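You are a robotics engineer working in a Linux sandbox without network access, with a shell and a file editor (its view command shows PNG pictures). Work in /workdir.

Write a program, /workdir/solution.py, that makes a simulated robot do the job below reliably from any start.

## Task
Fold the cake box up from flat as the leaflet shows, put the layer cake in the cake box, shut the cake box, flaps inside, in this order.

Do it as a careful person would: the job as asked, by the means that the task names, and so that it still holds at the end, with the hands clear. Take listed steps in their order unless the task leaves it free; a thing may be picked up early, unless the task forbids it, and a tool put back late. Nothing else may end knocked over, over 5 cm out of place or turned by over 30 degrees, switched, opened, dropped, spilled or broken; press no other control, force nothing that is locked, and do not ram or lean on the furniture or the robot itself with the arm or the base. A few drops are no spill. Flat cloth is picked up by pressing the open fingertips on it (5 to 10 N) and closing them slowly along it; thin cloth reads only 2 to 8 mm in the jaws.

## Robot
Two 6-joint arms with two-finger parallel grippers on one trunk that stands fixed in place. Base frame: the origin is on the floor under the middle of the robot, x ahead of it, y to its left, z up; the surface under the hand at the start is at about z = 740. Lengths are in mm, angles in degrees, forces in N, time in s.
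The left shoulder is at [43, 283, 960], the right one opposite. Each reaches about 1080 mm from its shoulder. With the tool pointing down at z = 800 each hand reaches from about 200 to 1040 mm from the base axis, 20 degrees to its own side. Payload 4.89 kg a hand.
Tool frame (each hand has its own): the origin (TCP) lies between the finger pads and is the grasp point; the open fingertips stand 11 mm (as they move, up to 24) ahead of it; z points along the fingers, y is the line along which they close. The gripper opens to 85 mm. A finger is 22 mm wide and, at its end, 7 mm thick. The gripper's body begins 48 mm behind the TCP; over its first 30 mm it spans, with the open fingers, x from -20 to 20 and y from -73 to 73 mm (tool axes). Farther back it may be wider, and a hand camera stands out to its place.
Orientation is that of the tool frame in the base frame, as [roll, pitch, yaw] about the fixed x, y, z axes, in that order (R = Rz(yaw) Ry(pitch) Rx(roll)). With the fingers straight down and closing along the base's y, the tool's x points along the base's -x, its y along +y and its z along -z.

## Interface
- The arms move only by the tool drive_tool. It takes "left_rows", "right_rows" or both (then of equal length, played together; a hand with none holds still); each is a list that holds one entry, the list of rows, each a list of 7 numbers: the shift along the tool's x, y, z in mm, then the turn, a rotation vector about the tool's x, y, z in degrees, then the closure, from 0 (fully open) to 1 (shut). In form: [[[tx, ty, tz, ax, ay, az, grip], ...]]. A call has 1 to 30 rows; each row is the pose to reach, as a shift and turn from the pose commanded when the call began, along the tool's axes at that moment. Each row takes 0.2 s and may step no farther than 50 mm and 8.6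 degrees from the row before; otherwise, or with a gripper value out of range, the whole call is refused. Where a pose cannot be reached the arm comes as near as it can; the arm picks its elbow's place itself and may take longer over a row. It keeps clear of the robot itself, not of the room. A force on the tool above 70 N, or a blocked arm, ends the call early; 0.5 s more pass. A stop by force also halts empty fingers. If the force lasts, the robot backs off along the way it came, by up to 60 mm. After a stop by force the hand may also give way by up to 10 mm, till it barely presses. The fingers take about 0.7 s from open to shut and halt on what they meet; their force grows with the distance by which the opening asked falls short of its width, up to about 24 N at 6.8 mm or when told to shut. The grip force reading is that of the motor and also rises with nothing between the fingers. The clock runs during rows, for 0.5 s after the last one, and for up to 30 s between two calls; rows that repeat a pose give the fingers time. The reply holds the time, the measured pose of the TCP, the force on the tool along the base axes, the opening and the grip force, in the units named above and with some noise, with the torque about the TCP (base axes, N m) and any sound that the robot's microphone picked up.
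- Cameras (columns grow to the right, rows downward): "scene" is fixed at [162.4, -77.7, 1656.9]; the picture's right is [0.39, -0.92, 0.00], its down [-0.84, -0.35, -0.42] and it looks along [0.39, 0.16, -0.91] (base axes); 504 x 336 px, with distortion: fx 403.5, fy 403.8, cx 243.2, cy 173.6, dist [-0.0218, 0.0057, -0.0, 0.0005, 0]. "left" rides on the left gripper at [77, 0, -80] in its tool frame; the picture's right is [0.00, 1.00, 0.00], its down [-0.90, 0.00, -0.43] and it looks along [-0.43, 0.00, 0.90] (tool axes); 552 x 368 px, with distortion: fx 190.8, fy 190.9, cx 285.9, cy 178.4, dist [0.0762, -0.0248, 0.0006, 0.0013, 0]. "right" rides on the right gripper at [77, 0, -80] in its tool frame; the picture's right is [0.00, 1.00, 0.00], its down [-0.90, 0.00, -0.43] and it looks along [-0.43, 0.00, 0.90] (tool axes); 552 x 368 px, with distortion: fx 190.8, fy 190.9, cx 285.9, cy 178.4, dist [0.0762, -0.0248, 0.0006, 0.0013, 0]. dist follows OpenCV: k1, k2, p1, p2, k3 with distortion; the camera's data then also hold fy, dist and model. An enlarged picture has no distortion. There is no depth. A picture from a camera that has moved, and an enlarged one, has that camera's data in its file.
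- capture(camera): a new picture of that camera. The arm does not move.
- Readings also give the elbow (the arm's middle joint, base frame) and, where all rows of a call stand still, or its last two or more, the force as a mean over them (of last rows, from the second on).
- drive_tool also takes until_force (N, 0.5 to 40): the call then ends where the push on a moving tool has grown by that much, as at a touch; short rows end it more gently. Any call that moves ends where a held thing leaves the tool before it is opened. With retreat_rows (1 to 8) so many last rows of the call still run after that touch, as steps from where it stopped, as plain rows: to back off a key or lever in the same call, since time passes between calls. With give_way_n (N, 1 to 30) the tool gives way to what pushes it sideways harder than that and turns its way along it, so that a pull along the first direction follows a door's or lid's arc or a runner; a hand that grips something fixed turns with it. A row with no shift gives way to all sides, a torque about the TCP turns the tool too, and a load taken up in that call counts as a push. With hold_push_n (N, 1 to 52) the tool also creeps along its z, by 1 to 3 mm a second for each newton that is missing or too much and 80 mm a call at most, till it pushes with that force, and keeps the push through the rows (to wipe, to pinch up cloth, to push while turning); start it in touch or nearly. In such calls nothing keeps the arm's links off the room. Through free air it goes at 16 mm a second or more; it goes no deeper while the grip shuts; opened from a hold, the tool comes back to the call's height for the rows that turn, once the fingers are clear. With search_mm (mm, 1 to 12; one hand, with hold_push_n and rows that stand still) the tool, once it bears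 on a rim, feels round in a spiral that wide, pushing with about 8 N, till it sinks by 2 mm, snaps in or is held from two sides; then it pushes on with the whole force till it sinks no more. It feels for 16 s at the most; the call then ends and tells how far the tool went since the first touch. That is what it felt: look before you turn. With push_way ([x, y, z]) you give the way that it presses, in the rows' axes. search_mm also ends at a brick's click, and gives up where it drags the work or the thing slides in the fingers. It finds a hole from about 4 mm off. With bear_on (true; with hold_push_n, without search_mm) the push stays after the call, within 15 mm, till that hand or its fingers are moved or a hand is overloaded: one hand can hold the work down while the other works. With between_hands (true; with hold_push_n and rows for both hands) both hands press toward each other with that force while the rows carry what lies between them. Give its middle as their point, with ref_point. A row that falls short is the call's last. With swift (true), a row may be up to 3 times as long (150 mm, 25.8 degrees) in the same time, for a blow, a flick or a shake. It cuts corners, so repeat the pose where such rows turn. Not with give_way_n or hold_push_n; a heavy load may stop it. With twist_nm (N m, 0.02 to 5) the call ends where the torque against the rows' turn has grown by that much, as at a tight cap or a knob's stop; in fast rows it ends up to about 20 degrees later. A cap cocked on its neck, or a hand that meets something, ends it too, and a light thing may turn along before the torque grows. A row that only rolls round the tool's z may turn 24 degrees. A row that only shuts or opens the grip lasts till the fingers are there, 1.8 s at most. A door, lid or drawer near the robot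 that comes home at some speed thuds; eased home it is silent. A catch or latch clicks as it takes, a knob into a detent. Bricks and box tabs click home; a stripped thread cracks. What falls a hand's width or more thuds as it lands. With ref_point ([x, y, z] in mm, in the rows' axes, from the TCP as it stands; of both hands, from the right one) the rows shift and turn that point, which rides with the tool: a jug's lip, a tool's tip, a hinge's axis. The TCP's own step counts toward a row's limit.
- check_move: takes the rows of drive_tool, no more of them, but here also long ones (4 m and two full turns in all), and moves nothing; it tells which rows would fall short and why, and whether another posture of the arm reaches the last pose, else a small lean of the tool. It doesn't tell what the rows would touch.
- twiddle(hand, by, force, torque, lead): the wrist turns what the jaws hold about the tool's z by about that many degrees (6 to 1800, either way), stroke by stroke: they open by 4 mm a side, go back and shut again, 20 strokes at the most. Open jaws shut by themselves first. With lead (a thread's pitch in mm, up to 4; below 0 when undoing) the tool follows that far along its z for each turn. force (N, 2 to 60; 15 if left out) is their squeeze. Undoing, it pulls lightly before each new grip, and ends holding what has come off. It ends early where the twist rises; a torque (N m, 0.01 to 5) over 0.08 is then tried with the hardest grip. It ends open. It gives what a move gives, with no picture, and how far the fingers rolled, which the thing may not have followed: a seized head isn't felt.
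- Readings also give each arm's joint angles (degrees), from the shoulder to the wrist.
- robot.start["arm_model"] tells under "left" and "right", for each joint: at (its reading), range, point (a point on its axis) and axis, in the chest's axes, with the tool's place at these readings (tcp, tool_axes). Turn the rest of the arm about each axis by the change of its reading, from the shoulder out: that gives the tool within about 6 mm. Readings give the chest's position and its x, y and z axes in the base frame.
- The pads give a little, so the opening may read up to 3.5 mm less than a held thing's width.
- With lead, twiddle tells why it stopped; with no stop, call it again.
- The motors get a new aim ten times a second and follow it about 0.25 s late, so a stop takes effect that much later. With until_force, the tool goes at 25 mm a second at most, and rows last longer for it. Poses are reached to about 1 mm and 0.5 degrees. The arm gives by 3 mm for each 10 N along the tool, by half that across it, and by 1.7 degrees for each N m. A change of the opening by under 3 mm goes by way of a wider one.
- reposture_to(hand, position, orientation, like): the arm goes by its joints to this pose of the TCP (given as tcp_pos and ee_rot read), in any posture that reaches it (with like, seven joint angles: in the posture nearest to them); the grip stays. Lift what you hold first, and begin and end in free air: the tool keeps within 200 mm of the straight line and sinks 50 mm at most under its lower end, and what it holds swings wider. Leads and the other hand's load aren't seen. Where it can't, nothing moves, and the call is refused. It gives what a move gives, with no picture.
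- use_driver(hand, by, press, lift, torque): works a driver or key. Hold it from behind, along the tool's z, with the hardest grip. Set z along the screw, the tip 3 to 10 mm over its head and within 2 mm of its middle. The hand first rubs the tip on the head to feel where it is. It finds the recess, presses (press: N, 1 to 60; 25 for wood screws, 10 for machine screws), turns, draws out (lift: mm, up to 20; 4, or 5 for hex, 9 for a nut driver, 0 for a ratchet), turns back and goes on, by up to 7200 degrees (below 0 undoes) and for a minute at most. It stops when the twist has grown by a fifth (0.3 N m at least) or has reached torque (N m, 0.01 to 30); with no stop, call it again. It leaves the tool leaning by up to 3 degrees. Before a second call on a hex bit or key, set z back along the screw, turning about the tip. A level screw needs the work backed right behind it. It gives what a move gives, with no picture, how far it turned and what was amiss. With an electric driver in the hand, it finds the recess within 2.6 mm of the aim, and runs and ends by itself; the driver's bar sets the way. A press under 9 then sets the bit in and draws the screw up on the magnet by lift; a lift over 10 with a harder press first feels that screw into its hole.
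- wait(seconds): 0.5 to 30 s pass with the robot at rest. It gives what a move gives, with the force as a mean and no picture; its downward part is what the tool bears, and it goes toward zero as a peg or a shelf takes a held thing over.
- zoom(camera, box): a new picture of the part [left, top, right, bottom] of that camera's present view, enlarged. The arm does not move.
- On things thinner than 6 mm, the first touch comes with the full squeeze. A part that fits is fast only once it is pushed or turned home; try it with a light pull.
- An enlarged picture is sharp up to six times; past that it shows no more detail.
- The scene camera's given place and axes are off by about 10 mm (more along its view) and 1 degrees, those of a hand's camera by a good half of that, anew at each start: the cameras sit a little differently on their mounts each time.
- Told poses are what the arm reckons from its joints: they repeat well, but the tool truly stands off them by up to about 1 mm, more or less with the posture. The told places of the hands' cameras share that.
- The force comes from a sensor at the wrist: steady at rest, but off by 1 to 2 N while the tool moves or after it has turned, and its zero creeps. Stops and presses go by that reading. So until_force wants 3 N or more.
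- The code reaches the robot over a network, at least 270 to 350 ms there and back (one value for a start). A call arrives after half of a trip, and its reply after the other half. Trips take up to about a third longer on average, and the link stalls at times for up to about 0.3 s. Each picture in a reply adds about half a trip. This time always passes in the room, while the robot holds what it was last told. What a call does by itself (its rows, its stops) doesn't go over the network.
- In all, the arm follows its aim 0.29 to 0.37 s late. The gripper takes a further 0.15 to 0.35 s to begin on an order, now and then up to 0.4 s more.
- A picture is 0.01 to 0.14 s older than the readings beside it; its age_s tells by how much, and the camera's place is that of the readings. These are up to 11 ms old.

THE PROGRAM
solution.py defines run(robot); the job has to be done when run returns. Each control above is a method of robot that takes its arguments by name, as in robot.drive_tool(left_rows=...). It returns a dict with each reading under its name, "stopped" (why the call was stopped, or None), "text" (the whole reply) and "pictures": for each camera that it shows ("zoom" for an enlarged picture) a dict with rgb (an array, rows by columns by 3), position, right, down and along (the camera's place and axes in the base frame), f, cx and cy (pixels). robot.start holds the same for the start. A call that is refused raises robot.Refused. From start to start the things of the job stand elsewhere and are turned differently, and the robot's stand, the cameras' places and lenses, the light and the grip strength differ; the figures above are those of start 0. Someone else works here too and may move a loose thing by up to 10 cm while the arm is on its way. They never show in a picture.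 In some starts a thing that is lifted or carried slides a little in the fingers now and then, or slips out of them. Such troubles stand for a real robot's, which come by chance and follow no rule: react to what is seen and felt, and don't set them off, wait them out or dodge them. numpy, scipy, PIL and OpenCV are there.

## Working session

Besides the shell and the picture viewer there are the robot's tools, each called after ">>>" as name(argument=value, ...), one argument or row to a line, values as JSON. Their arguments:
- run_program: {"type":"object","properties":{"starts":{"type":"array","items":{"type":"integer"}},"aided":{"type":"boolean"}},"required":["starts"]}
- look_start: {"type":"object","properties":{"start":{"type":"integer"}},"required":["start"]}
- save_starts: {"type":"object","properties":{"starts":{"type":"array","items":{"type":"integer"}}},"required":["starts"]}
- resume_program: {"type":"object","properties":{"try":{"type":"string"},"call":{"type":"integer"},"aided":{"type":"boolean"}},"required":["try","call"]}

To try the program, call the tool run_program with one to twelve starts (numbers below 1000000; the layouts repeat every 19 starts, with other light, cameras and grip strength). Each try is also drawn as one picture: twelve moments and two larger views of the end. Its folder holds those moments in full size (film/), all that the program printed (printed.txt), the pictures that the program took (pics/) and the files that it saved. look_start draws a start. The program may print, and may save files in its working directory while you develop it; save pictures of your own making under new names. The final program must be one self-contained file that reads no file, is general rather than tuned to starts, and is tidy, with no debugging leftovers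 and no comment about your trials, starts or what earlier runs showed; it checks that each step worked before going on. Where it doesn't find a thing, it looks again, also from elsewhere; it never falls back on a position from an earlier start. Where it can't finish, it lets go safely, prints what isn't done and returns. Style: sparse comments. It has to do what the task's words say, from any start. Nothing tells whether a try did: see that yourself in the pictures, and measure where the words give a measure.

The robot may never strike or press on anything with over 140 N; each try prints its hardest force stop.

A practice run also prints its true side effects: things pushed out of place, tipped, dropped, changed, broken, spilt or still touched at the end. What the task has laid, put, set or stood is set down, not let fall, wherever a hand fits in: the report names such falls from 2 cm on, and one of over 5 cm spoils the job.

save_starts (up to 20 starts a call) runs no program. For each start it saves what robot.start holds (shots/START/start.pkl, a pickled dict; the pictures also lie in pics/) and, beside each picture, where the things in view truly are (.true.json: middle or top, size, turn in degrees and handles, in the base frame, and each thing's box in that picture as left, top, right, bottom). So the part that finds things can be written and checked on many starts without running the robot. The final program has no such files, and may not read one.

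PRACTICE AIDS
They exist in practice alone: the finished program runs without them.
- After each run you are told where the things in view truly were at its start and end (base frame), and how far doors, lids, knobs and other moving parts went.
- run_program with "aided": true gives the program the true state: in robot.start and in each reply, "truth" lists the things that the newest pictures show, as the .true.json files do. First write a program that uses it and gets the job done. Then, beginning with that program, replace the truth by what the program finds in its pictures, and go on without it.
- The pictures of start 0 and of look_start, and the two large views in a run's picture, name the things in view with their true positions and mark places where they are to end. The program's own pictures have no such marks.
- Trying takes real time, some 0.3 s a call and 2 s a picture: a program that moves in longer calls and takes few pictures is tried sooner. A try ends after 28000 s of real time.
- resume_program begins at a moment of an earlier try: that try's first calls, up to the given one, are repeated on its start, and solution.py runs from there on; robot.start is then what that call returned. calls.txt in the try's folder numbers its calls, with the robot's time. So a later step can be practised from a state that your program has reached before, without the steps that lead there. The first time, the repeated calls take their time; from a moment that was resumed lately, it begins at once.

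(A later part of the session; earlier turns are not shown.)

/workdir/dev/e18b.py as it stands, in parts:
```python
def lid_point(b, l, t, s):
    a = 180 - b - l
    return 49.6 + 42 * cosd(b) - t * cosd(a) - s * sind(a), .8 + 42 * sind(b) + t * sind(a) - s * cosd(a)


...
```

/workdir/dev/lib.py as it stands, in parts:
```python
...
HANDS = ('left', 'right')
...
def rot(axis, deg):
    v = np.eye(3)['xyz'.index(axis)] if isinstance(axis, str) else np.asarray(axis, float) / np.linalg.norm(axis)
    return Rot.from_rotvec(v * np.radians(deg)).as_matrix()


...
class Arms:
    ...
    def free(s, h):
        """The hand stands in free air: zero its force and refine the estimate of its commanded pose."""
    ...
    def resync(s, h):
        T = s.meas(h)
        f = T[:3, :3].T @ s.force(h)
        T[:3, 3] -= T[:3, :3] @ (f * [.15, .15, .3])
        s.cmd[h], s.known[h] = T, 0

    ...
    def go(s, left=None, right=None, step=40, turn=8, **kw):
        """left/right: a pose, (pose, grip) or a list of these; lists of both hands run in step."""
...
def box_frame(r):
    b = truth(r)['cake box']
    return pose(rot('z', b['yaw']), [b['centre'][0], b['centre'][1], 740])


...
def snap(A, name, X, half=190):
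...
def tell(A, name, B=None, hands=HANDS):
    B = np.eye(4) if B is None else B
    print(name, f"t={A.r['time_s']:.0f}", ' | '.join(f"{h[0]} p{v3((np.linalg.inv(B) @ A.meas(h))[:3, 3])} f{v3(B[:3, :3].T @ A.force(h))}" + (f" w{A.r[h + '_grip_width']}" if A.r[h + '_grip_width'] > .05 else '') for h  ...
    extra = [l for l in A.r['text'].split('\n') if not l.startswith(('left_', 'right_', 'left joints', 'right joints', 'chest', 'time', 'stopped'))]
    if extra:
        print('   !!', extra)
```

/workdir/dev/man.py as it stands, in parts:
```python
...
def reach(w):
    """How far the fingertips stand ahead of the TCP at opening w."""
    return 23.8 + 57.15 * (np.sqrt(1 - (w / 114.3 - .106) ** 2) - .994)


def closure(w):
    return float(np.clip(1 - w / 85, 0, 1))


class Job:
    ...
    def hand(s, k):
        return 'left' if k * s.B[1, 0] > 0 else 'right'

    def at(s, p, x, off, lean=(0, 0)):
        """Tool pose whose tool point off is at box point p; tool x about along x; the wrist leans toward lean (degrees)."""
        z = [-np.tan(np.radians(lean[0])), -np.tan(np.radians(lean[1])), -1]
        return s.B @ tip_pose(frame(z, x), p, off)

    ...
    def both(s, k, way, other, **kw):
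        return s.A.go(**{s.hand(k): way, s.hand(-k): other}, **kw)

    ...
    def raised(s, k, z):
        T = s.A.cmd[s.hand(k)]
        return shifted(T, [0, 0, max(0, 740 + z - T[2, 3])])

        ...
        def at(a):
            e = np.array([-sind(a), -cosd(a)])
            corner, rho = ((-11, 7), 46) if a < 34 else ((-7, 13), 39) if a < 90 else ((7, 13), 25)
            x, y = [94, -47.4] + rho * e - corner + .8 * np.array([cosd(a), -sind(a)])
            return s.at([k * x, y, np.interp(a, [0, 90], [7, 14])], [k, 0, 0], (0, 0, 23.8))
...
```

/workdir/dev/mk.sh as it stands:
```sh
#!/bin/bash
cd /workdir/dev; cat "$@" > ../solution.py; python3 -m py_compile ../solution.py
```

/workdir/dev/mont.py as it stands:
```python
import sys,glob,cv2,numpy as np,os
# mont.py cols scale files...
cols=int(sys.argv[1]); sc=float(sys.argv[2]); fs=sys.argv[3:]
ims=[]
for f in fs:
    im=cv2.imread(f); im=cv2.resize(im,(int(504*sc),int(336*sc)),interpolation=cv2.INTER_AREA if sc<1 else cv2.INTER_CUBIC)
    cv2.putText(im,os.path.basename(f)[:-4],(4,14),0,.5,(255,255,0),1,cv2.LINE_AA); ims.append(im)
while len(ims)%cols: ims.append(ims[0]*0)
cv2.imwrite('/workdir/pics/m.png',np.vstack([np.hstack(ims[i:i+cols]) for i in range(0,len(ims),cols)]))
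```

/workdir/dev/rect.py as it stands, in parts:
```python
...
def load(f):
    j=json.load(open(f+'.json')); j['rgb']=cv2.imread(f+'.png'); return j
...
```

```bash
cd /workdir; ls pics | head -60; ls runs/039_start18 runs/039_start18/pics runs/039_start18/film; cat dev/e8.py dev/e10.py dev/e15a.py dev/e17a.py
```

```text
a.png
all_scene.png
m.png
runs/039_start18:
calls.txt
film
film.png
g2.png
pics
printed.txt
solution.py

runs/039_start18/film:
00_195s.png
01_205s.png
02_205s.png
03_216s.png
04_216s.png
05_222s.png
06_222s.png
07_236s.png
08_236s.png
09_236s.png
10_236s.png
11_239s.png

runs/039_start18/pics:
141_scene.json
141_scene.png
149_scene.json
149_scene.png
150_zoom.json
150_zoom.png

def run(robot):
    J = Job(robot); A = J.A
    k = -1 if J.hand(-1) == 'left' else 1
    J.swap(k, (J.side_at(k)(47, 0), 1), 55, 0, 56)
    J.stroke(k, J.side_at(k), 42, 160, name='side')
    J.swap(-k, (J.side_at(-k)(47, 0), 1), 55, 0, 56)
    J.stroke(-k, J.side_at(-k), 42, 160, name='side')
    J.go(-k, [J.side_at(-k)(50, 25), J.ear(-k)(-55)])
    J.fold_ear(-k)
    J.swap(k, (J.ear(k)(-55), 1), 50, 55, 50)
    J.fold_ear(k)
    J.snap('s2')
    J.locate()
    f = J.front_at(k)
    J.go(k, [J.raised(k, 100), f(-143, 70), f(-143, 8)])
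    A.free(J.hand(k))
    J.stroke(k, lambda d, z: f(-96.5 - d, z), 41, 158, name='hook')
    J.go(k, [f(-120, 8), f(-104, 4)])
    J.stroke(k, lambda d, z: f(-49.5 - d, z), 47.5, 75, name='front', back=None)
    J.go(k, [f(-110, 50)])
    J.tell('front rest', k)
    J.snap('s3')
    J.roll(k)

def run(robot):
    J = Job(robot); A = J.A
    k = -1 if J.hand(-1) == 'left' else 1
    T = A.cmd['left']
    A.zero['right'] = np.zeros(3); A.resync('right')
    J.go(k, [(shifted(T, J.B[:3, 1] * 0.5), closure(9))])
    T = A.cmd['left']
    J.go(k, [(T, closure(6))])
    press = lambda z: (J.at([-k * 52, -48 + max(0, 46 - z) * .25, z], [-k, 0, 0], (11, 0, 23.8), (-20 * k, 0)), 1)
    J.go(-k, [J.raised(-k, 90), press(70), press(56)])
    A.free('right')
    for z in (43, 37, 31, 26, 22, 18):
        J.go(-k, [press(z)] * 2)
        J.tell(f'press {z}', -k)
        if A.force('right')[2] > 56 or 'click' in A.r['text']: break
    J.snap('r6')
    J.go(-k, [press(50), press(90)])
    J.go(k, [(T, closure(30))])
    J.tell('open', k)

def prefix(J, flap_top=122):
    robot, A = J.robot, J.A
    k = -1 if J.hand(-1) == 'left' else 1
    J.go(k, [J.raised(k, 120)])
    wing = lambda k: lambda d, z: J.at([k * (87.5 + d), 150, z], [k, 0, 0], (-11, 0, 23.8))
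    for j in (k, -k):
        J.swap(j, (wing(j)(40, 0), 1), 35, 113, 30)
        J.stroke(j, wing(j), 34.8, 88, name='wing', back=45)
    v = 1 if J.B[0, 1] < 0 else -1
    flap = lambda d, z: J.at([-k * 35, 183.6 + d, z], [0, v, 0], (-11 * v, 0, 23.8))
    J.go(-k, [J.raised(-k, 90), flap(40, 66), flap(40, 8)])
    A.free(J.hand(-k))
    J.stroke(-k, flap, 34, flap_top, name='flap', back=50)
    J.both(k, [J.raised(k, 150)], [J.raised(-k, 150)])
    J.tell('clear', k)
    c = truth(robot.capture(camera='scene'))['layer cake']
    C = lambda z: pose(frame([0, 0, -1], [cosd(c['yaw'] + 180), sind(c['yaw'] + 180), 0]), [*c['centre'][:2], z])
    zg = 757 + reach(52)
    A.go(left=shifted(A.cmd['left'], [0, 150, 50]), right=[(C(890), 0)])
    A.go(right=[C(zg), (C(zg), closure(49))])
    P = lambda z: J.at([0, 2, z], [-k, 0, 0], (0, 0, reach(52) + 5))
    A.go(right=[C(zg + 45), P(57), P(57), P(8), P(1.2), P(1.2)], step=25)
    A.go(right=[(P(1.2), closure(58))])
    A.go(right=[P(110)])
    J.snap('c1')

def cake(J):
    robot, A = J.robot, J.A
    k = -1 if J.hand(-1) == 'left' else 1
    r = robot.capture(camera='scene')
    J.B = box_frame(r)
    c = truth(r)['layer cake']
    C = lambda z: pose(frame([0, 0, -1], [cosd(c['yaw'] + 180), sind(c['yaw'] + 180), 0]), [*c['centre'][:2], z])
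    zg = 757 + reach(52)
    A.go(left=shifted(A.cmd['left'], [0, 150, 50]), right=[(C(910), 0)])
    A.go(right=[C(zg)])
    A.go(right=[(C(zg), closure(49))])
    P = lambda z: J.at([0, 2, z], [-k, 0, 0], (0, 0, reach(52) + 5))
    A.go(right=[C(zg + 45), P(57), P(57), P(8), P(1.2), P(1.2)], step=25)
    A.go(right=[(P(1.2), closure(58))])
    A.go(right=[P(150)])
    J.snap('c1')
```

View /workdir/runs/039_start18/g2.png

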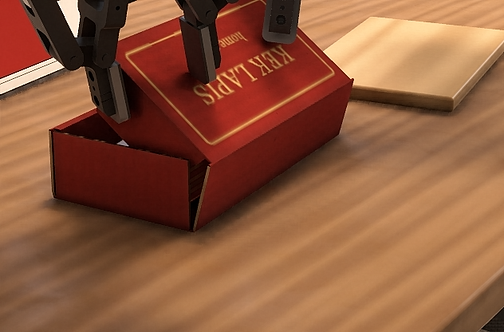

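```bash
cd /workdir; python3 - <<'E'
import json
d=json.load(open('shots/18/pics/000_scene.true.json')) if __import__('os').path.exists('shots/18/pics/000_scene.true.json') else None
import glob
f=glob.glob('shots/18/pics/*scene*.true.json')[0]
d=json.load(open(f))
print(json.dumps(d)[:3500])
E
cat > dev/e19.py <<'E'

def run(robot):
    J = Job(robot); A = J.A
    for h in HANDS:
        A.zero[h] = np.zeros(3); A.resync(h)
    J.B = box_frame(robot.capture(camera='scene'))
    k = -1 if J.hand(-1) == 'left' else 1
    v = 1 if J.B[0, 1] < 0 else -1
    W = 50
    def over(j, b, l, t=65, f=1, s=-.8, x=58):
        return J.at([j * x, *lid_point(b, l, t, s)], rot('z', -j * 28 * f) @ [0, v, 0], (-11 * v, -j * v * W / 2, reach(W)), (15 * f * j, 0))
    pair = lambda way, **kw: J.both(k, [(over(k, *p), closure(W)) for p in way], [(over(-k, *p), closure(W)) for p in way], **kw)
    for way in ([(70, 80, 55)], [(64, 92, 45)], [(60, 100, 36)], [(58, 108, 32)], [(58, 116, 32)], [(66, 111, 32), (76, 103, 32)], [(86, 94, 32), (92, 88, 32)], [(92, 88, 42)]):
        pair(way, step=6)
        tell(A, f'{way[-1]}', J.B)
    J.snap('h1')
    pair([(92, 88, 42, 1, -5)], step=2)
    tell(A, 'up5', J.B)
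    pair([(92, 88, 42, 1, -15)], step=3)
    tell(A, 'up15', J.B)
    pair([(92, 88, 42, 1, -80)], step=10)
    tell(A, 'up80', J.B)
    robot.wait(seconds=5)
    J.snap('h2')
E
sed -n '1,4p' dev/e18b.py > dev/lp.py; sh dev/mk.sh lib.py man.py lp.py e19.py
```

```text
{"time_s": 0.0, "things": [{"name": "cake box", "centre": [515.0, 159.0, 741.0], "size": [182.0, 99.0, 2.0], "yaw": 94.0, "tilt": 0, "foot_top_z": [740.0, 742.0], "box": [177, 223, 280, 269]}, {"name": "layer cake", "centre": [536.0, -103.0, 767.0], "size": [140.0, 52.0, 30.0], "yaw": 105.0, "tilt": 0, "foot_top_z": [752.0, 782.0], "box": [275, 180, 312, 210]}, {"name": "cake box inside", "top": [514.0, 159.0, 742.0], "size": [156.0, 66.0], "yaw": 94.0}, {"name": "cake board", "centre": [536.0, -103.0, 746.0], "size": [200.0, 130.0, 12.0], "yaw": 101.0, "tilt": 0, "foot_top_z": [740.0, 752.0], "box": [250, 187, 332, 222]}, {"name": "cake box left side", "centre": [524.0, 47.0, 741.0], "moves": "turns", "axis": [-1.0, -0.08, 0.0], "pivot": [522.0, 68.0, 741.0], "now": -0.0, "shut_open": [90.0, 0.0], "box": [236, 217, 290, 232]}, {"name": "cake box left front ear", "centre": [598.0, 53.0, 741.0], "handles": [[618.0, 64.0, 741.0]], "moves": "turns", "axis": [0.08, -1.0, 0.0], "pivot": [571.0, 50.0, 741.0], "now": -0.0, "shut_open": [90.0, 0.0], "box": [213, 214, 246, 223]}, {"name": "cake box right front ear", "centre": [580.0, 276.0, 741.0], "handles": [[602.0, 273.0, 741.0]], "moves": "turns", "axis": [0.08, -1.0, 0.0], "pivot": [553.0, 275.0, 741.0], "now": -0.0, "shut_open": [90.0, 0.0], "box": [139, 249, 177, 265]}, {"name": "cake box right side", "centre": [506.0, 271.0, 741.0], "moves": "turns", "axis": [1.0, 0.08, 0.0], "pivot": [508.0, 250.0, 741.0], "now": -0.0, "shut_open": [90.0, 0.0], "box": [161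, 256, 228, 280]}, {"name": "cake box left lid wing", "centre": [383.0, 46.0, 741.0], "handles": [[374.0, 33.0, 741.0]], "moves": "turns", "axis": [-1.0, -0.08, 0.0], "pivot": [384.0, 61.0, 741.0], "now": 0.0, "shut_open": [90.0, 0.0], "box": [305, 235, 350, 246]}, {"name": "box leaflet", "centre": [830.0, 229.0, 873.0], "size": [420.0, 193.0, 265.0], "yaw": -84.0, "tilt": 0, "foot_top_z": [740.0, 1005.0], "box": [-22, 82, 185, 271]}, {"name": "cake box front wall", "centre": [586.0, 164.0, 741.0], "moves": "turns", "axis": [0.08, -1.0, 0.0], "pivot": [564.0, 163.0, 741.0], "now": -0.0, "shut_open": [90.0, 0.0], "box": [156, 219, 235, 256]}, {"name": "cake box wall top", "centre": [609.0, 166.0, 741.0], "moves": "turns", "axis": [0.08, -1.0, 0.0], "pivot": [606.0, 166.0, 741.0], "now": -0.0, "shut_open": [90.0, 0.0], "box": [156, 219, 216, 250]}, {"name": "cake box inner wall", "centre": [632.0, 168.0, 741.0], "handles": [[644.0, 169.0, 741.0]], "moves": "turns", "axis": [0.08, -1.0, 0.0], "pivot": [611.0, 166.0, 741.0], "now": -0.0, "shut_open": [90.0, 0.0], "box": [139, 217, 214, 250]}, {"name": "cake box back wall", "centre": [445.0, 153.0, 741.0], "moves": "turns", "axis": [-0.08, 1.0, 0.0], "pivot": [466.0, 155.0, 741.0], "now": 0.0, "shut_open": [90.0, 0.0], "box": [229, 232, 303, 275]}, {"name": "cake box right lid wing", "centre": [367.0, 250.0, 741.0], "handles": [[356.0, 261.0, 741.0]], "moves": "turns", "axis": [1.0, 0.08, 0.0], "pivot": [371.0, 235.0, 741.0], "now": 0.0, "shut_open": [90.0, 0.0], "box": [257, 274, 311, 297]}, {"name": "cake box lid", "centre": [378.0, 148.0, 741.0], "moves": "turns", "axis": [-0.08, 1.0, 0.0], "pivot": [424.0, 152.0, 741.0], "now": 0.0, "shut_open": [90.0, 0.0], "box": [255, 236, 352, 290]}]}
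```

>>> resume_program(
  try="039_start18",
  call=113,
  aided=true,
)

```text
start 18: the program ran to its end; ended at 266 s after 17 calls; force stops 0; side effects: none; picture: runs/040_start18/film.png
truly, at the start (base frame, mm): cake box middle [515.0, 159.0, 741.0], turned 94.0 degrees; layer cake middle [536.0, -103.0, 767.0], turned 105.0 degrees; cake box inside top [514.0, 159.0, 742.0], turned 94.0 degrees; cake board middle [536.0, -103.0, 746.0], turned 101.0 degrees; cake box left side middle [524.0, 47.0, 741.0], turned to -0.0 degrees (shut 90.0, open 0.0); cake box left front ear middle [598.0, 53.0, 741.0], turned to -0.0 degrees (shut 90.0, open 0.0); cake box right front ear middle [580.0, 276.0, 741.0], turned to -0.0 degrees (shut 90.0, open 0.0); cake box right side middle [506.0, 271.0, 741.0], turned to -0.0 degrees (shut 90.0, open 0.0); cake box left lid wing middle [383.0, 46.0, 741.0], turned to 0.0 degrees (shut 90.0, open 0.0); box leaflet middle [830.0, 229.0, 873.0], turned -84.0 degrees; cake box front wall middle [586.0, 164.0, 741.0], turned to -0.0 degrees (shut 90.0, open 0.0); cake box wall top middle [609.0, 166.0, 741.0], turned to -0.0 degrees (shut 90.0, open 0.0); cake box inner wall middle [632.0, 168.0, 741.0], turned to -0.0 degrees (shut 90.0, open 0.0); cake box back wall middle [445.0, 153.0, 741.0], turned to 0.0 degrees (shut 90.0, open 0.0); cake box right lid wing middle [367.0, 250.0, 741.0], turned to 0.0 degrees (shut 90.0, open 0.0); cake box lid middle [378.0, 148.0, 741.0], turned to 0.0 degrees (shut 90.0, open 0.0)
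truly, at the end (base frame, mm): cake box middle [541.0, 162.0, 741.0], turned 96.0 degrees; layer cake middle [539.0, 161.0, 757.0], turned 96.0 degrees; cake box inside top [540.0, 162.0, 742.0], turned 96.0 degrees; cake box left lid wing middle [531.0, 72.0, 765.0], turned to 87.4 degrees (shut 90.0, open 0.0); cake box right lid wing middle [514.0, 248.0, 765.0], turned to 87.4 degrees (shut 90.0, open 0.0); cake box left side middle [550.0, 71.0, 762.0], turned to 89.4 degrees (shut 90.0, open 0.0); cake box right side middle [532.0, 252.0, 762.0], turned to 89.4 degrees (shut 90.0, open 0.0); cake box lid middle [519.0, 160.0, 780.0], turned to 114.4 degrees (shut 90.0, open 0.0); cake box wall top middle [588.0, 166.0, 783.0], turned to 92.4 degrees (shut 90.0, open 0.0); cake box inner wall middle [585.0, 166.0, 762.0], turned to 86.6 degrees (shut 90.0, open 0.0); cake box front wall middle [591.0, 166.0, 762.0], turned to 89.3 degrees (shut 90.0, open 0.0); cake box back wall middle [482.0, 156.0, 760.0], turned to 64.2 degrees (shut 90.0, open 0.0); cake board middle [536.0, -103.0, 746.0], turned 101.0 degrees; box leaflet middle [830.0, 229.0, 873.0], turned -84.0 degrees
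truly, parts that move: cake box left side turns from 90 (shut) to 0 (open) degrees: -0 at the start, -0 to 89.5 on the way, 89.4 at the end; cake box left front ear turns from 90 (shut) to 0 (open) degrees: -0 at the start, -0 to -0 on the way, -0 at the end; cake box right front ear turns from 90 (shut) to 0 (open) degrees: -0 at the start, -0 to -0 on the way, -0 at the end; cake box right side turns from 90 (shut) to 0 (open) degrees: -0 at the start, -0 to 89.4 on the way, 89.4 at the end; cake box left lid wing turns from 90 (shut) to 0 (open) degrees: 0 at the start, 0 to 93.5 on the way, 87.4 at the end; cake box front wall turns from 90 (shut) to 0 (open) degrees: -0 at the start, -0 to 89.3 on the way, 89.3 at the end; cake box wall top turns from 90 (shut) to 0 (open) degrees: -0 at the start, -0 to 92.5 on the way, 92.4 at the end; cake box inner wall turns from 90 (shut) to 0 (open) degrees: -0 at the start, -0 to 86.6 on the way, 86.6 at the end
(70, 80, 55) t=241 l p[89.1 14.4 81.9] f[-1.2 -0.7 -0.5] w50.4 | r p[-88.9 14.8 81.3] f[0.1 -0.8 0.5] w50.4 box 540,161,741 y95 t0 BW=74 LID=75 LW=87 RW=87 FL=64
(64, 92, 45) t=243 l p[88.9 24.8 70.4] f[-0.9 -0.7 0.2] w50.4 | r p[-89.2 25.6 70.3] f[-0.7 -1.2 0.4] w50.0 box 540,161,741 y95 t0 BW=66 LID=90 LW=87 RW=87 FL=64
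(60, 100, 36) t=244 l p[89.2 35.2 63.4] f[-1.1 -0.5 -0.8] w50.4 | r p[-89.7 35.2 63.2] f[-0.4 -1.3 1.8] w50.4 box 540,161,741 y95 t0 BW=55 LID=104 LW=87 RW=87 FL=64
(58, 108, 32) t=246 l p[89.0 38.7 58.0] f[-1.0 -1.1 -0.2] w50.4 | r p[-89.2 39.2 58.0] f[-0.8 -1.4 1.7] w50.4 box 540,161,741 y95 t0 BW=48 LID=113 LW=87 RW=87 FL=64
(58, 116, 32) t=247 l p[89.4 37.8 53.7] f[-0.7 -0.7 0.0] w50.4 | r p[-89.5 38.8 53.4] f[-0.1 -1.1 1.5] w50.4 box 540,161,741 y95 t0 BW=47 LID=120 LW=87 RW=87 FL=64
(76, 103, 32) t=249 l p[89.5 25.7 55.5] f[-0.7 -0.3 -1.8] w50.4 | r p[-90.0 25.9 55.5] f[-1.3 -0.6 -1.1] w50.0 box 540,161,741 y95 t0 BW=55 LID=117 LW=87 RW=87 FL=64
(92, 88, 32) t=250 l p[89.4 13.9 56.6] f[-1.4 -0.6 -1.7] w50.4 | r p[-89.3 15.0 56.3] f[-0.9 -0.8 -1.0] w50.0 box 540,161,741 y95 t0 BW=58 LID=116 LW=87 RW=87 FL=64
(92, 88, 42) t=252 l p[88.9 4.4 56.5] f[-1.1 -0.3 -1.0] w50.4 | r p[-89.3 4.1 56.0] f[-0.8 -0.4 -0.2] w50.0 box 541,162,741 y96 t0 BW=64 LID=114 LW=87 RW=87 FL=64
  > h1 box 541,162,741 y96 t0 BW=64 LID=114 LW=87 RW=87 FL=64
up5 t=254 l p[89.0 4.2 60.7] f[-1.0 -0.5 -1.8] w50.4 | r p[-89.3 4.4 60.2] f[-1.3 -1.0 -0.5] w50.0 box 541,162,741 y96 t0 BW=64 LID=114 LW=87 RW=87 FL=64
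up15 t=256 l p[89.4 3.5 70.5] f[-0.7 -0.7 -1.7] w50.4 | r p[-89.2 4.3 70.4] f[-0.6 -0.6 -0.8] w50.0 box 541,162,741 y96 t0 BW=64 LID=114 LW=87 RW=87 FL=64
up80 t=258 l p[89.1 4.3 135.4] f[-0.6 -0.4 -1.7] w50.4 | r p[-89.4 4.4 135.4] f[-0.8 -1.2 -1.9] w50.0 box 541,162,741 y96 t0 BW=64 LID=114 LW=87 RW=87 FL=64
  > h2 box 541,162,741 y96 t0 BW=64 LID=114 LW=87 RW=87 FL=64
```

```bash
cd /workdir; python3 dev/mont.py 2 1 runs/040_start18/h1.png runs/040_start18/h2.png; tail -5 runs/040_start18/calls.txt
```

```text
126 256.1 s drive_tool
127 258.5 s drive_tool
128 264.3 s wait
129 264.7 s capture
130 265.2 s zoom
```

View /workdir/pics/m.png

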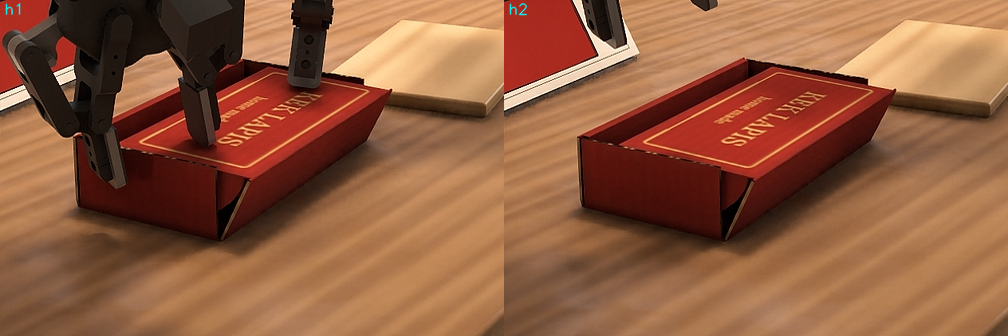

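```bash
cd /workdir
cat > dev/e20.py <<'E'

def run(robot):
    J = Job(robot); A = J.A
    for h in HANDS:
        A.free(h)
    J.B = box_frame(robot.capture(camera='scene'))
    k = -1 if J.hand(-1) == 'left' else 1
    j = -k
    v = 1 if J.B[0, 1] < 0 else -1
    back = lambda y, z: (J.at([j * 10, y, z], [0, v, 0], (-11 * v, 0, 23.8)), 1)
    hold = lambda y, z: (J.at([k * 40, y, z], [0, v, 0], (5 * v, 0, 23.8), (0, -27)), 1)
    J.both(j, [back(110, 110), back(90, 70), back(80, 28)], [J.raised(k, 200), hold(-50, 90), hold(-50, 49)])
    for h in HANDS: A.free(h)
    J.go(k, [A.cmd[J.hand(k)]] * 5, hold_push_n=22, bear_on=True, push_way=[float(q) for q in -A.cmd[J.hand(k)][2, :3]])
    for y, z in ((66, 29), (60, 31), (55, 32), (52, 32), (50, 32), (48.5, 32), (47, 32), (45.5, 32)):
        J.go(j, [back(y, z)] * 2, step=4)
        tell(A, f'push {y}', J.B)
    J.snap('i1')
    J.go(j, [back(52, 32)] * 2, step=4)
    tell(A, f'off', J.B)
    J.go(j, [back(70, 32), back(90, 100)], step=15)
    J.go(k, [hold(-52, 62), hold(-60, 130)])
    tell(A, f'off', J.B)
    robot.wait(seconds=15)
    J.snap('i2')
E
sh dev/mk.sh lib.py man.py lp.py e20.py
```

```text
(no output)
```

>>> resume_program(
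  try="040_start18",
  call=130,
  aided=true,
)

```text
start 18: the program ran to its end; ended at 308 s after 19 calls; force stops 0; side effects: none; picture: runs/041_start18/film.png
truly, at the start (base frame, mm): cake box middle [515.0, 159.0, 741.0], turned 94.0 degrees; layer cake middle [536.0, -103.0, 767.0], turned 105.0 degrees; cake box inside top [514.0, 159.0, 742.0], turned 94.0 degrees; cake board middle [536.0, -103.0, 746.0], turned 101.0 degrees; cake box left side middle [524.0, 47.0, 741.0], turned to -0.0 degrees (shut 90.0, open 0.0); cake box left front ear middle [598.0, 53.0, 741.0], turned to -0.0 degrees (shut 90.0, open 0.0); cake box right front ear middle [580.0, 276.0, 741.0], turned to -0.0 degrees (shut 90.0, open 0.0); cake box right side middle [506.0, 271.0, 741.0], turned to -0.0 degrees (shut 90.0, open 0.0); cake box left lid wing middle [383.0, 46.0, 741.0], turned to 0.0 degrees (shut 90.0, open 0.0); box leaflet middle [830.0, 229.0, 873.0], turned -84.0 degrees; cake box front wall middle [586.0, 164.0, 741.0], turned to -0.0 degrees (shut 90.0, open 0.0); cake box wall top middle [609.0, 166.0, 741.0], turned to -0.0 degrees (shut 90.0, open 0.0); cake box inner wall middle [632.0, 168.0, 741.0], turned to -0.0 degrees (shut 90.0, open 0.0); cake box back wall middle [445.0, 153.0, 741.0], turned to 0.0 degrees (shut 90.0, open 0.0); cake box right lid wing middle [367.0, 250.0, 741.0], turned to 0.0 degrees (shut 90.0, open 0.0); cake box lid middle [378.0, 148.0, 741.0], turned to 0.0 degrees (shut 90.0, open 0.0)
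truly, at the end (base frame, mm): cake box middle [541.0, 161.0, 741.0], turned 96.0 degrees; layer cake middle [539.0, 160.0, 757.0], turned 97.0 degrees; cake box back wall middle [490.0, 155.0, 762.0], turned to 85.5 degrees (shut 90.0, open 0.0); cake box wall top middle [588.0, 167.0, 783.0], turned to 92.3 degrees (shut 90.0, open 0.0); cake box lid middle [534.0, 160.0, 787.0], turned to 89.4 degrees (shut 90.0, open 0.0); cake box lid flap middle [581.0, 166.0, 774.0], turned to 88.8 degrees (shut 90.0, open 0.0); cake box front wall middle [590.0, 167.0, 762.0], turned to 89.3 degrees (shut 90.0, open 0.0); cake box inner wall middle [585.0, 166.0, 762.0], turned to 86.7 degrees (shut 90.0, open 0.0); cake box right lid wing middle [528.0, 248.0, 772.0], turned to 87.3 degrees (shut 90.0, open 0.0); cake box right side middle [530.0, 252.0, 762.0], turned to 89.3 degrees (shut 90.0, open 0.0); cake box left side middle [551.0, 70.0, 762.0], turned to 89.3 degrees (shut 90.0, open 0.0); box leaflet middle [830.0, 229.0, 873.0], turned -84.0 degrees; cake board middle [536.0, -103.0, 746.0], turned 101.0 degrees
truly, parts that move: cake box left side turns from 90 (shut) to 0 (open) degrees: -0 at the start, -0 to 89.4 on the way, 89.3 at the end; cake box left front ear turns from 90 (shut) to 0 (open) degrees: -0 at the start, -0 to -0 on the way, -0 at the end; cake box right front ear turns from 90 (shut) to 0 (open) degrees: -0 at the start, -0 to -0 on the way, -0 at the end; cake box right side turns from 90 (shut) to 0 (open) degrees: -0 at the start, -0 to 89.4 on the way, 89.3 at the end; cake box left lid wing turns from 90 (shut) to 0 (open) degrees: 0 at the start, 0 to 87.4 on the way, 87.3 at the end; cake box front wall turns from 90 (shut) to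 0 (open) degrees: -0 at the start, -0 to 89.4 on the way, 89.3 at the end; cake box wall top turns from 90 (shut) to 0 (open) degrees: -0 at the start, -0 to 92.4 on the way, 92.3 at the end; cake box inner wall turns from 90 (shut) to 0 (open) degrees: -0 at the start, -0 to 86.7 on the way, 86.7 at the end
push 66 t=273 l p[39.2 -67.4 60.4] f[1.4 -1.6 22.5] | r p[-10.0 77.5 53.4] f[0.9 1.6 -0.1] box 541,162,741 y96 t0 BW=68 LID=109 LW=87 RW=87 FL=66
push 60 t=275 l p[39.2 -67.4 60.4] f[1.4 -1.9 22.5] | r p[-10.1 71.6 55.3] f[0.2 3.0 1.1] box 541,162,741 y96 t0 BW=76 LID=100 LW=87 RW=87 FL=76
push 55 t=277 l p[39.2 -67.4 60.4] f[1.2 -1.7 22.7] | r p[-10.1 66.4 56.1] f[-0.3 2.9 1.2] box 541,162,741 y96 t0 BW=83 LID=93 LW=87 RW=87 FL=85
push 52 t=278 l p[39.2 -67.6 60.4] f[1.4 -2.1 22.9] | r p[-9.7 64.1 56.4] f[0.6 3.1 -0.1] box 541,162,741 y96 t0 BW=86 LID=90 LW=87 RW=87 FL=89
push 50 t=279 l p[39.2 -67.6 60.4] f[1.2 -1.5 23.1] | r p[-9.9 61.8 56.5] f[0.2 3.0 -0.1] box 541,162,741 y96 t0 BW=90 LID=86 LW=87 RW=87 FL=93
push 48.5 t=281 l p[39.2 -67.6 60.4] f[0.8 -2.1 22.6] | r p[-10.0 60.6 56.5] f[-0.8 4.0 -0.4] box 541,162,741 y96 t0 BW=91 LID=85 LW=87 RW=87 FL=95
push 47 t=282 l p[39.1 -67.7 60.4] f[0.9 -2.6 22.5] | r p[-10.1 60.1 56.5] f[-0.9 7.1 0.5] box 541,162,741 y96 t0 BW=92 LID=84 LW=87 RW=87 FL=96
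push 45.5 t=284 l p[39.1 -67.8 60.4] f[1.0 -3.2 22.3] | r p[-10.3 59.7 56.4] f[-1.9 9.8 1.6] box 541,161,741 y96 t0 BW=92 LID=84 LW=87 RW=87 FL=96
  > i1 box 542,161,741 y96 t0 BW=92 LID=84 LW=87 RW=87 FL=96
off t=286 l p[39.1 -67.8 60.4] f[1.4 -2.4 22.3] | r p[-9.5 63.1 56.8] f[0.3 0.1 -0.8] box 542,161,741 y96 t0 BW=87 LID=88 LW=87 RW=87 FL=91
off t=290 l p[39.9 -73.6 145.8] f[-0.1 -0.2 0.4] | r p[-10.6 100.8 124.1] f[0.1 0.2 -0.5] box 541,161,741 y96 t0 BW=86 LID=89 LW=87 RW=87 FL=89
  > i2 box 541,161,741 y96 t0 BW=86 LID=89 LW=87 RW=87 FL=89
```

```bash
cd /workdir; python3 dev/mont.py 2 1 runs/041_start18/i1.png runs/041_start18/i2.png; tail -5 runs/041_start18/calls.txt
```

```text
145 288.7 s drive_tool
146 290.3 s drive_tool
147 306.2 s wait
148 306.6 s capture
149 307.2 s zoom
```

View /workdir/pics/m.png

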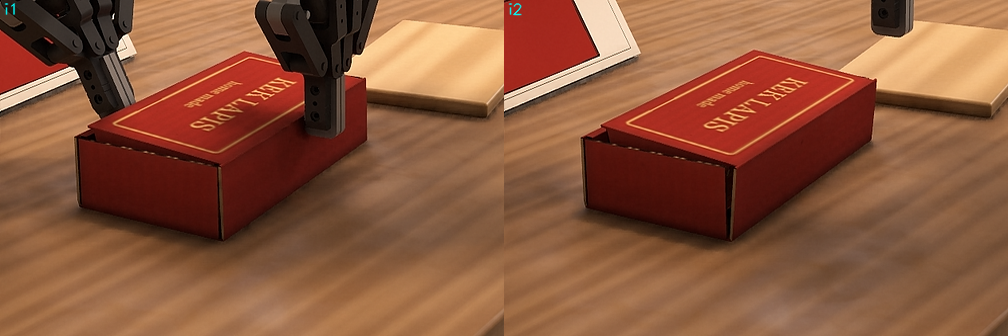

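```bash
cd /workdir; cat > dev/e21.py <<'E'

def run(robot):
    J = Job(robot); A = J.A
    for h in HANDS:
        A.free(h)
    J.B = box_frame(robot.capture(camera='scene'))
    k = -1 if J.hand(-1) == 'left' else 1
    j = -k
    v = 1 if J.B[0, 1] < 0 else -1
    back = lambda y, z: (J.at([j * 10, y, z], [0, v, 0], (-11 * v, 0, 23.8)), 1)
    hold = lambda y, z: (J.at([k * 30, y, z], [0, v, 0], (0, 0, 23.8), (15 * k, 0)), 1)
    J.both(j, [back(70, 70), back(62, 32)], [hold(-42, 90), hold(-42, 56)])
    for h in HANDS: A.free(h)
    J.go(k, [hold(-42, 50), hold(-42, 46)], step=3)
    tell(A, 'pressed', J.B)
    J.go(k, [A.cmd[J.hand(k)]] * 5, hold_push_n=18, bear_on=True, push_way=[float(q) for q in -A.cmd[J.hand(k)][2, :3]])
    tell(A, 'held', J.B)
    for y, z in ((50, 32), (47, 32), (45, 32), (43, 32)):
        J.go(j, [back(y, z)] * 2, step=4)
        tell(A, f'push {y}', J.B)
    J.snap('i1')
    J.go(j, [back(54, 32)] * 2, step=4)
    tell(A, f'off', J.B)
    J.go(j, [back(70, 32), back(90, 100)], step=15)
    J.go(k, [hold(-42, 62), hold(-60, 130)])
    tell(A, f'off', J.B)
    robot.wait(seconds=25)
    J.snap('i2')
E
sh dev/mk.sh lib.py man.py lp.py e21.py
```

```text
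(no output)
```

>>> resume_program(
  try="041_start18",
  call=149,
  aided=true,
)

```text
start 18: the program ran to its end; ended at 354 s after 16 calls; force stops 0; side effects: none; picture: runs/042_start18/film.png
truly, at the start (base frame, mm): cake box middle [515.0, 159.0, 741.0], turned 94.0 degrees; layer cake middle [536.0, -103.0, 767.0], turned 105.0 degrees; cake box inside top [514.0, 159.0, 742.0], turned 94.0 degrees; cake board middle [536.0, -103.0, 746.0], turned 101.0 degrees; cake box left side middle [524.0, 47.0, 741.0], turned to -0.0 degrees (shut 90.0, open 0.0); cake box left front ear middle [598.0, 53.0, 741.0], turned to -0.0 degrees (shut 90.0, open 0.0); cake box right front ear middle [580.0, 276.0, 741.0], turned to -0.0 degrees (shut 90.0, open 0.0); cake box right side middle [506.0, 271.0, 741.0], turned to -0.0 degrees (shut 90.0, open 0.0); cake box left lid wing middle [383.0, 46.0, 741.0], turned to 0.0 degrees (shut 90.0, open 0.0); box leaflet middle [830.0, 229.0, 873.0], turned -84.0 degrees; cake box front wall middle [586.0, 164.0, 741.0], turned to -0.0 degrees (shut 90.0, open 0.0); cake box wall top middle [609.0, 166.0, 741.0], turned to -0.0 degrees (shut 90.0, open 0.0); cake box inner wall middle [632.0, 168.0, 741.0], turned to -0.0 degrees (shut 90.0, open 0.0); cake box back wall middle [445.0, 153.0, 741.0], turned to 0.0 degrees (shut 90.0, open 0.0); cake box right lid wing middle [367.0, 250.0, 741.0], turned to 0.0 degrees (shut 90.0, open 0.0); cake box lid middle [378.0, 148.0, 741.0], turned to 0.0 degrees (shut 90.0, open 0.0)
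truly, at the end (base frame, mm): cake box middle [543.0, 161.0, 741.0], turned 97.0 degrees; layer cake middle [541.0, 160.0, 757.0], turned 98.0 degrees; cake box inside top [542.0, 161.0, 742.0], turned 97.0 degrees; cake box wall top middle [591.0, 167.0, 783.0], turned to 92.3 degrees (shut 90.0, open 0.0); cake box back wall middle [494.0, 155.0, 762.0], turned to 88.5 degrees (shut 90.0, open 0.0); cake box lid middle [539.0, 160.0, 782.0], turned to 92.3 degrees (shut 90.0, open 0.0); cake box front wall middle [593.0, 167.0, 762.0], turned to 89.3 degrees (shut 90.0, open 0.0); cake box inner wall middle [588.0, 167.0, 762.0], turned to 86.7 degrees (shut 90.0, open 0.0); cake box right lid wing middle [530.0, 248.0, 767.0], turned to 87.4 degrees (shut 90.0, open 0.0); cake box right side middle [532.0, 252.0, 762.0], turned to 89.4 degrees (shut 90.0, open 0.0); cake box left side middle [555.0, 71.0, 762.0], turned to 89.4 degrees (shut 90.0, open 0.0); box leaflet middle [830.0, 229.0, 873.0], turned -84.0 degrees; cake board middle [536.0, -103.0, 746.0], turned 101.0 degrees
truly, parts that move: cake box left side turns from 90 (shut) to 0 (open) degrees: -0 at the start, -0 to 89.4 on the way, 89.4 at the end; cake box left front ear turns from 90 (shut) to 0 (open) degrees: -0 at the start, -0 to -0 on the way, -0 at the end; cake box right front ear turns from 90 (shut) to 0 (open) degrees: -0 at the start, -0 to -0 on the way, -0 at the end; cake box right side turns from 90 (shut) to 0 (open) degrees: -0 at the start, -0 to 89.4 on the way, 89.4 at the end; cake box left lid wing turns from 90 (shut) to 0 (open) degrees: 0 at the start, 0 to 87.4 on the way, 87.4 at the end; cake box front wall turns from 90 (shut) to 0 (open) degrees: -0 at the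 start, -0 to 89.5 on the way, 89.3 at the end; cake box wall top turns from 90 (shut) to 0 (open) degrees: -0 at the start, -0 to 92.6 on the way, 92.3 at the end; cake box inner wall turns from 90 (shut) to 0 (open) degrees: -0 at the start, -0 to 86.7 on the way, 86.7 at the end
pressed t=312 l p[36.3 -41.9 69.9] f[-0.1 0.5 0.8] | r p[-9.1 73.0 55.9] f[-0.5 -0.2 0.3] box 541,161,741 y96 t0 BW=85 LID=94 LW=87 RW=87 FL=85
held t=314 l p[36.2 -42.7 66.6] f[1.0 3.9 16.1] | r p[-9.2 73.3 56.1] f[-0.4 -0.1 0.3] box 541,161,742 y96 t1 BW=85 LID=96 LW=87 RW=87 FL=83
push 50 t=316 l p[36.2 -43.0 66.5] f[0.6 2.3 15.6] | r p[-9.8 61.9 56.0] f[0.2 2.4 0.8] box 541,161,742 y97 t1 BW=88 LID=93 LW=87 RW=87 FL=87
push 47 t=317 l p[35.9 -43.3 66.5] f[0.6 1.6 15.9] | r p[-9.9 59.9 56.2] f[0.4 4.1 0.1] box 541,161,742 y97 t1 BW=91 LID=90 LW=87 RW=87 FL=90
push 45 t=319 l p[35.9 -43.7 66.6] f[0.5 0.3 15.5] | r p[-10.0 59.0 56.2] f[-2.1 7.3 1.0] box 542,161,742 y97 t1 BW=91 LID=90 LW=87 RW=87 FL=90
push 43 t=320 l p[36.3 -44.6 66.4] f[1.5 -2.7 15.4] | r p[-10.5 57.8 55.6] f[-3.2 9.9 0.7] box 543,161,742 y97 t1 BW=91 LID=90 LW=87 RW=87 FL=90
  > i1 box 543,161,742 y97 t1 BW=91 LID=90 LW=87 RW=87
off t=323 l p[36.3 -43.9 66.5] f[1.1 -0.3 15.9] | r p[-9.6 64.8 56.2] f[-0.6 -1.0 -0.1] box 543,161,741 y97 t0 BW=90 LID=92 LW=87 RW=87
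off t=327 l p[35.9 -59.1 150.0] f[0.8 1.0 -0.2] | r p[-9.7 101.1 123.4] f[-0.1 -0.1 0.5] box 543,161,741 y97 t0 BW=88 LID=92 LW=87 RW=87
  > i2 box 543,161,741 y97 t0 BW=88 LID=92 LW=87 RW=87
```

```bash
cd /workdir
cat dev/mont.py; ls shots/3 shots/3/pics; python3 - <<'E'
import cv2, numpy as np, glob
ims=[]
for s in range(19):
    im=cv2.imread(f'shots/{s}/pics/000_left.png')
    im=cv2.resize(im,None,fx=.72,fy=.72,interpolation=cv2.INTER_AREA)
    cv2.putText(im,str(s),(3,18),0,.6,(255,255,0),2)
    ims.append(im)
ims.append(ims[0]*0)
cv2.imwrite('pics/m.png',np.vstack([np.hstack(ims[i:i+4]) for i in range(0,20,4)]))
E
```

```text
import sys,glob,cv2,numpy as np,os
# mont.py cols scale files...
cols=int(sys.argv[1]); sc=float(sys.argv[2]); fs=sys.argv[3:]
ims=[]
for f in fs:
    im=cv2.imread(f); im=cv2.resize(im,(int(504*sc),int(336*sc)),interpolation=cv2.INTER_AREA if sc<1 else cv2.INTER_CUBIC)
    cv2.putText(im,os.path.basename(f)[:-4],(4,14),0,.5,(255,255,0),1,cv2.LINE_AA); ims.append(im)
while len(ims)%cols: ims.append(ims[0]*0)
cv2.imwrite('/workdir/pics/m.png',np.vstack([np.hstack(ims[i:i+cols]) for i in range(0,len(ims),cols)]))
shots/3:
pics
start.pkl

shots/3/pics:
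000_left.json
000_left.png
000_left.true.json
000_right.json
000_right.png
000_right.true.json
000_scene.json
000_scene.png
000_scene.true.json
```

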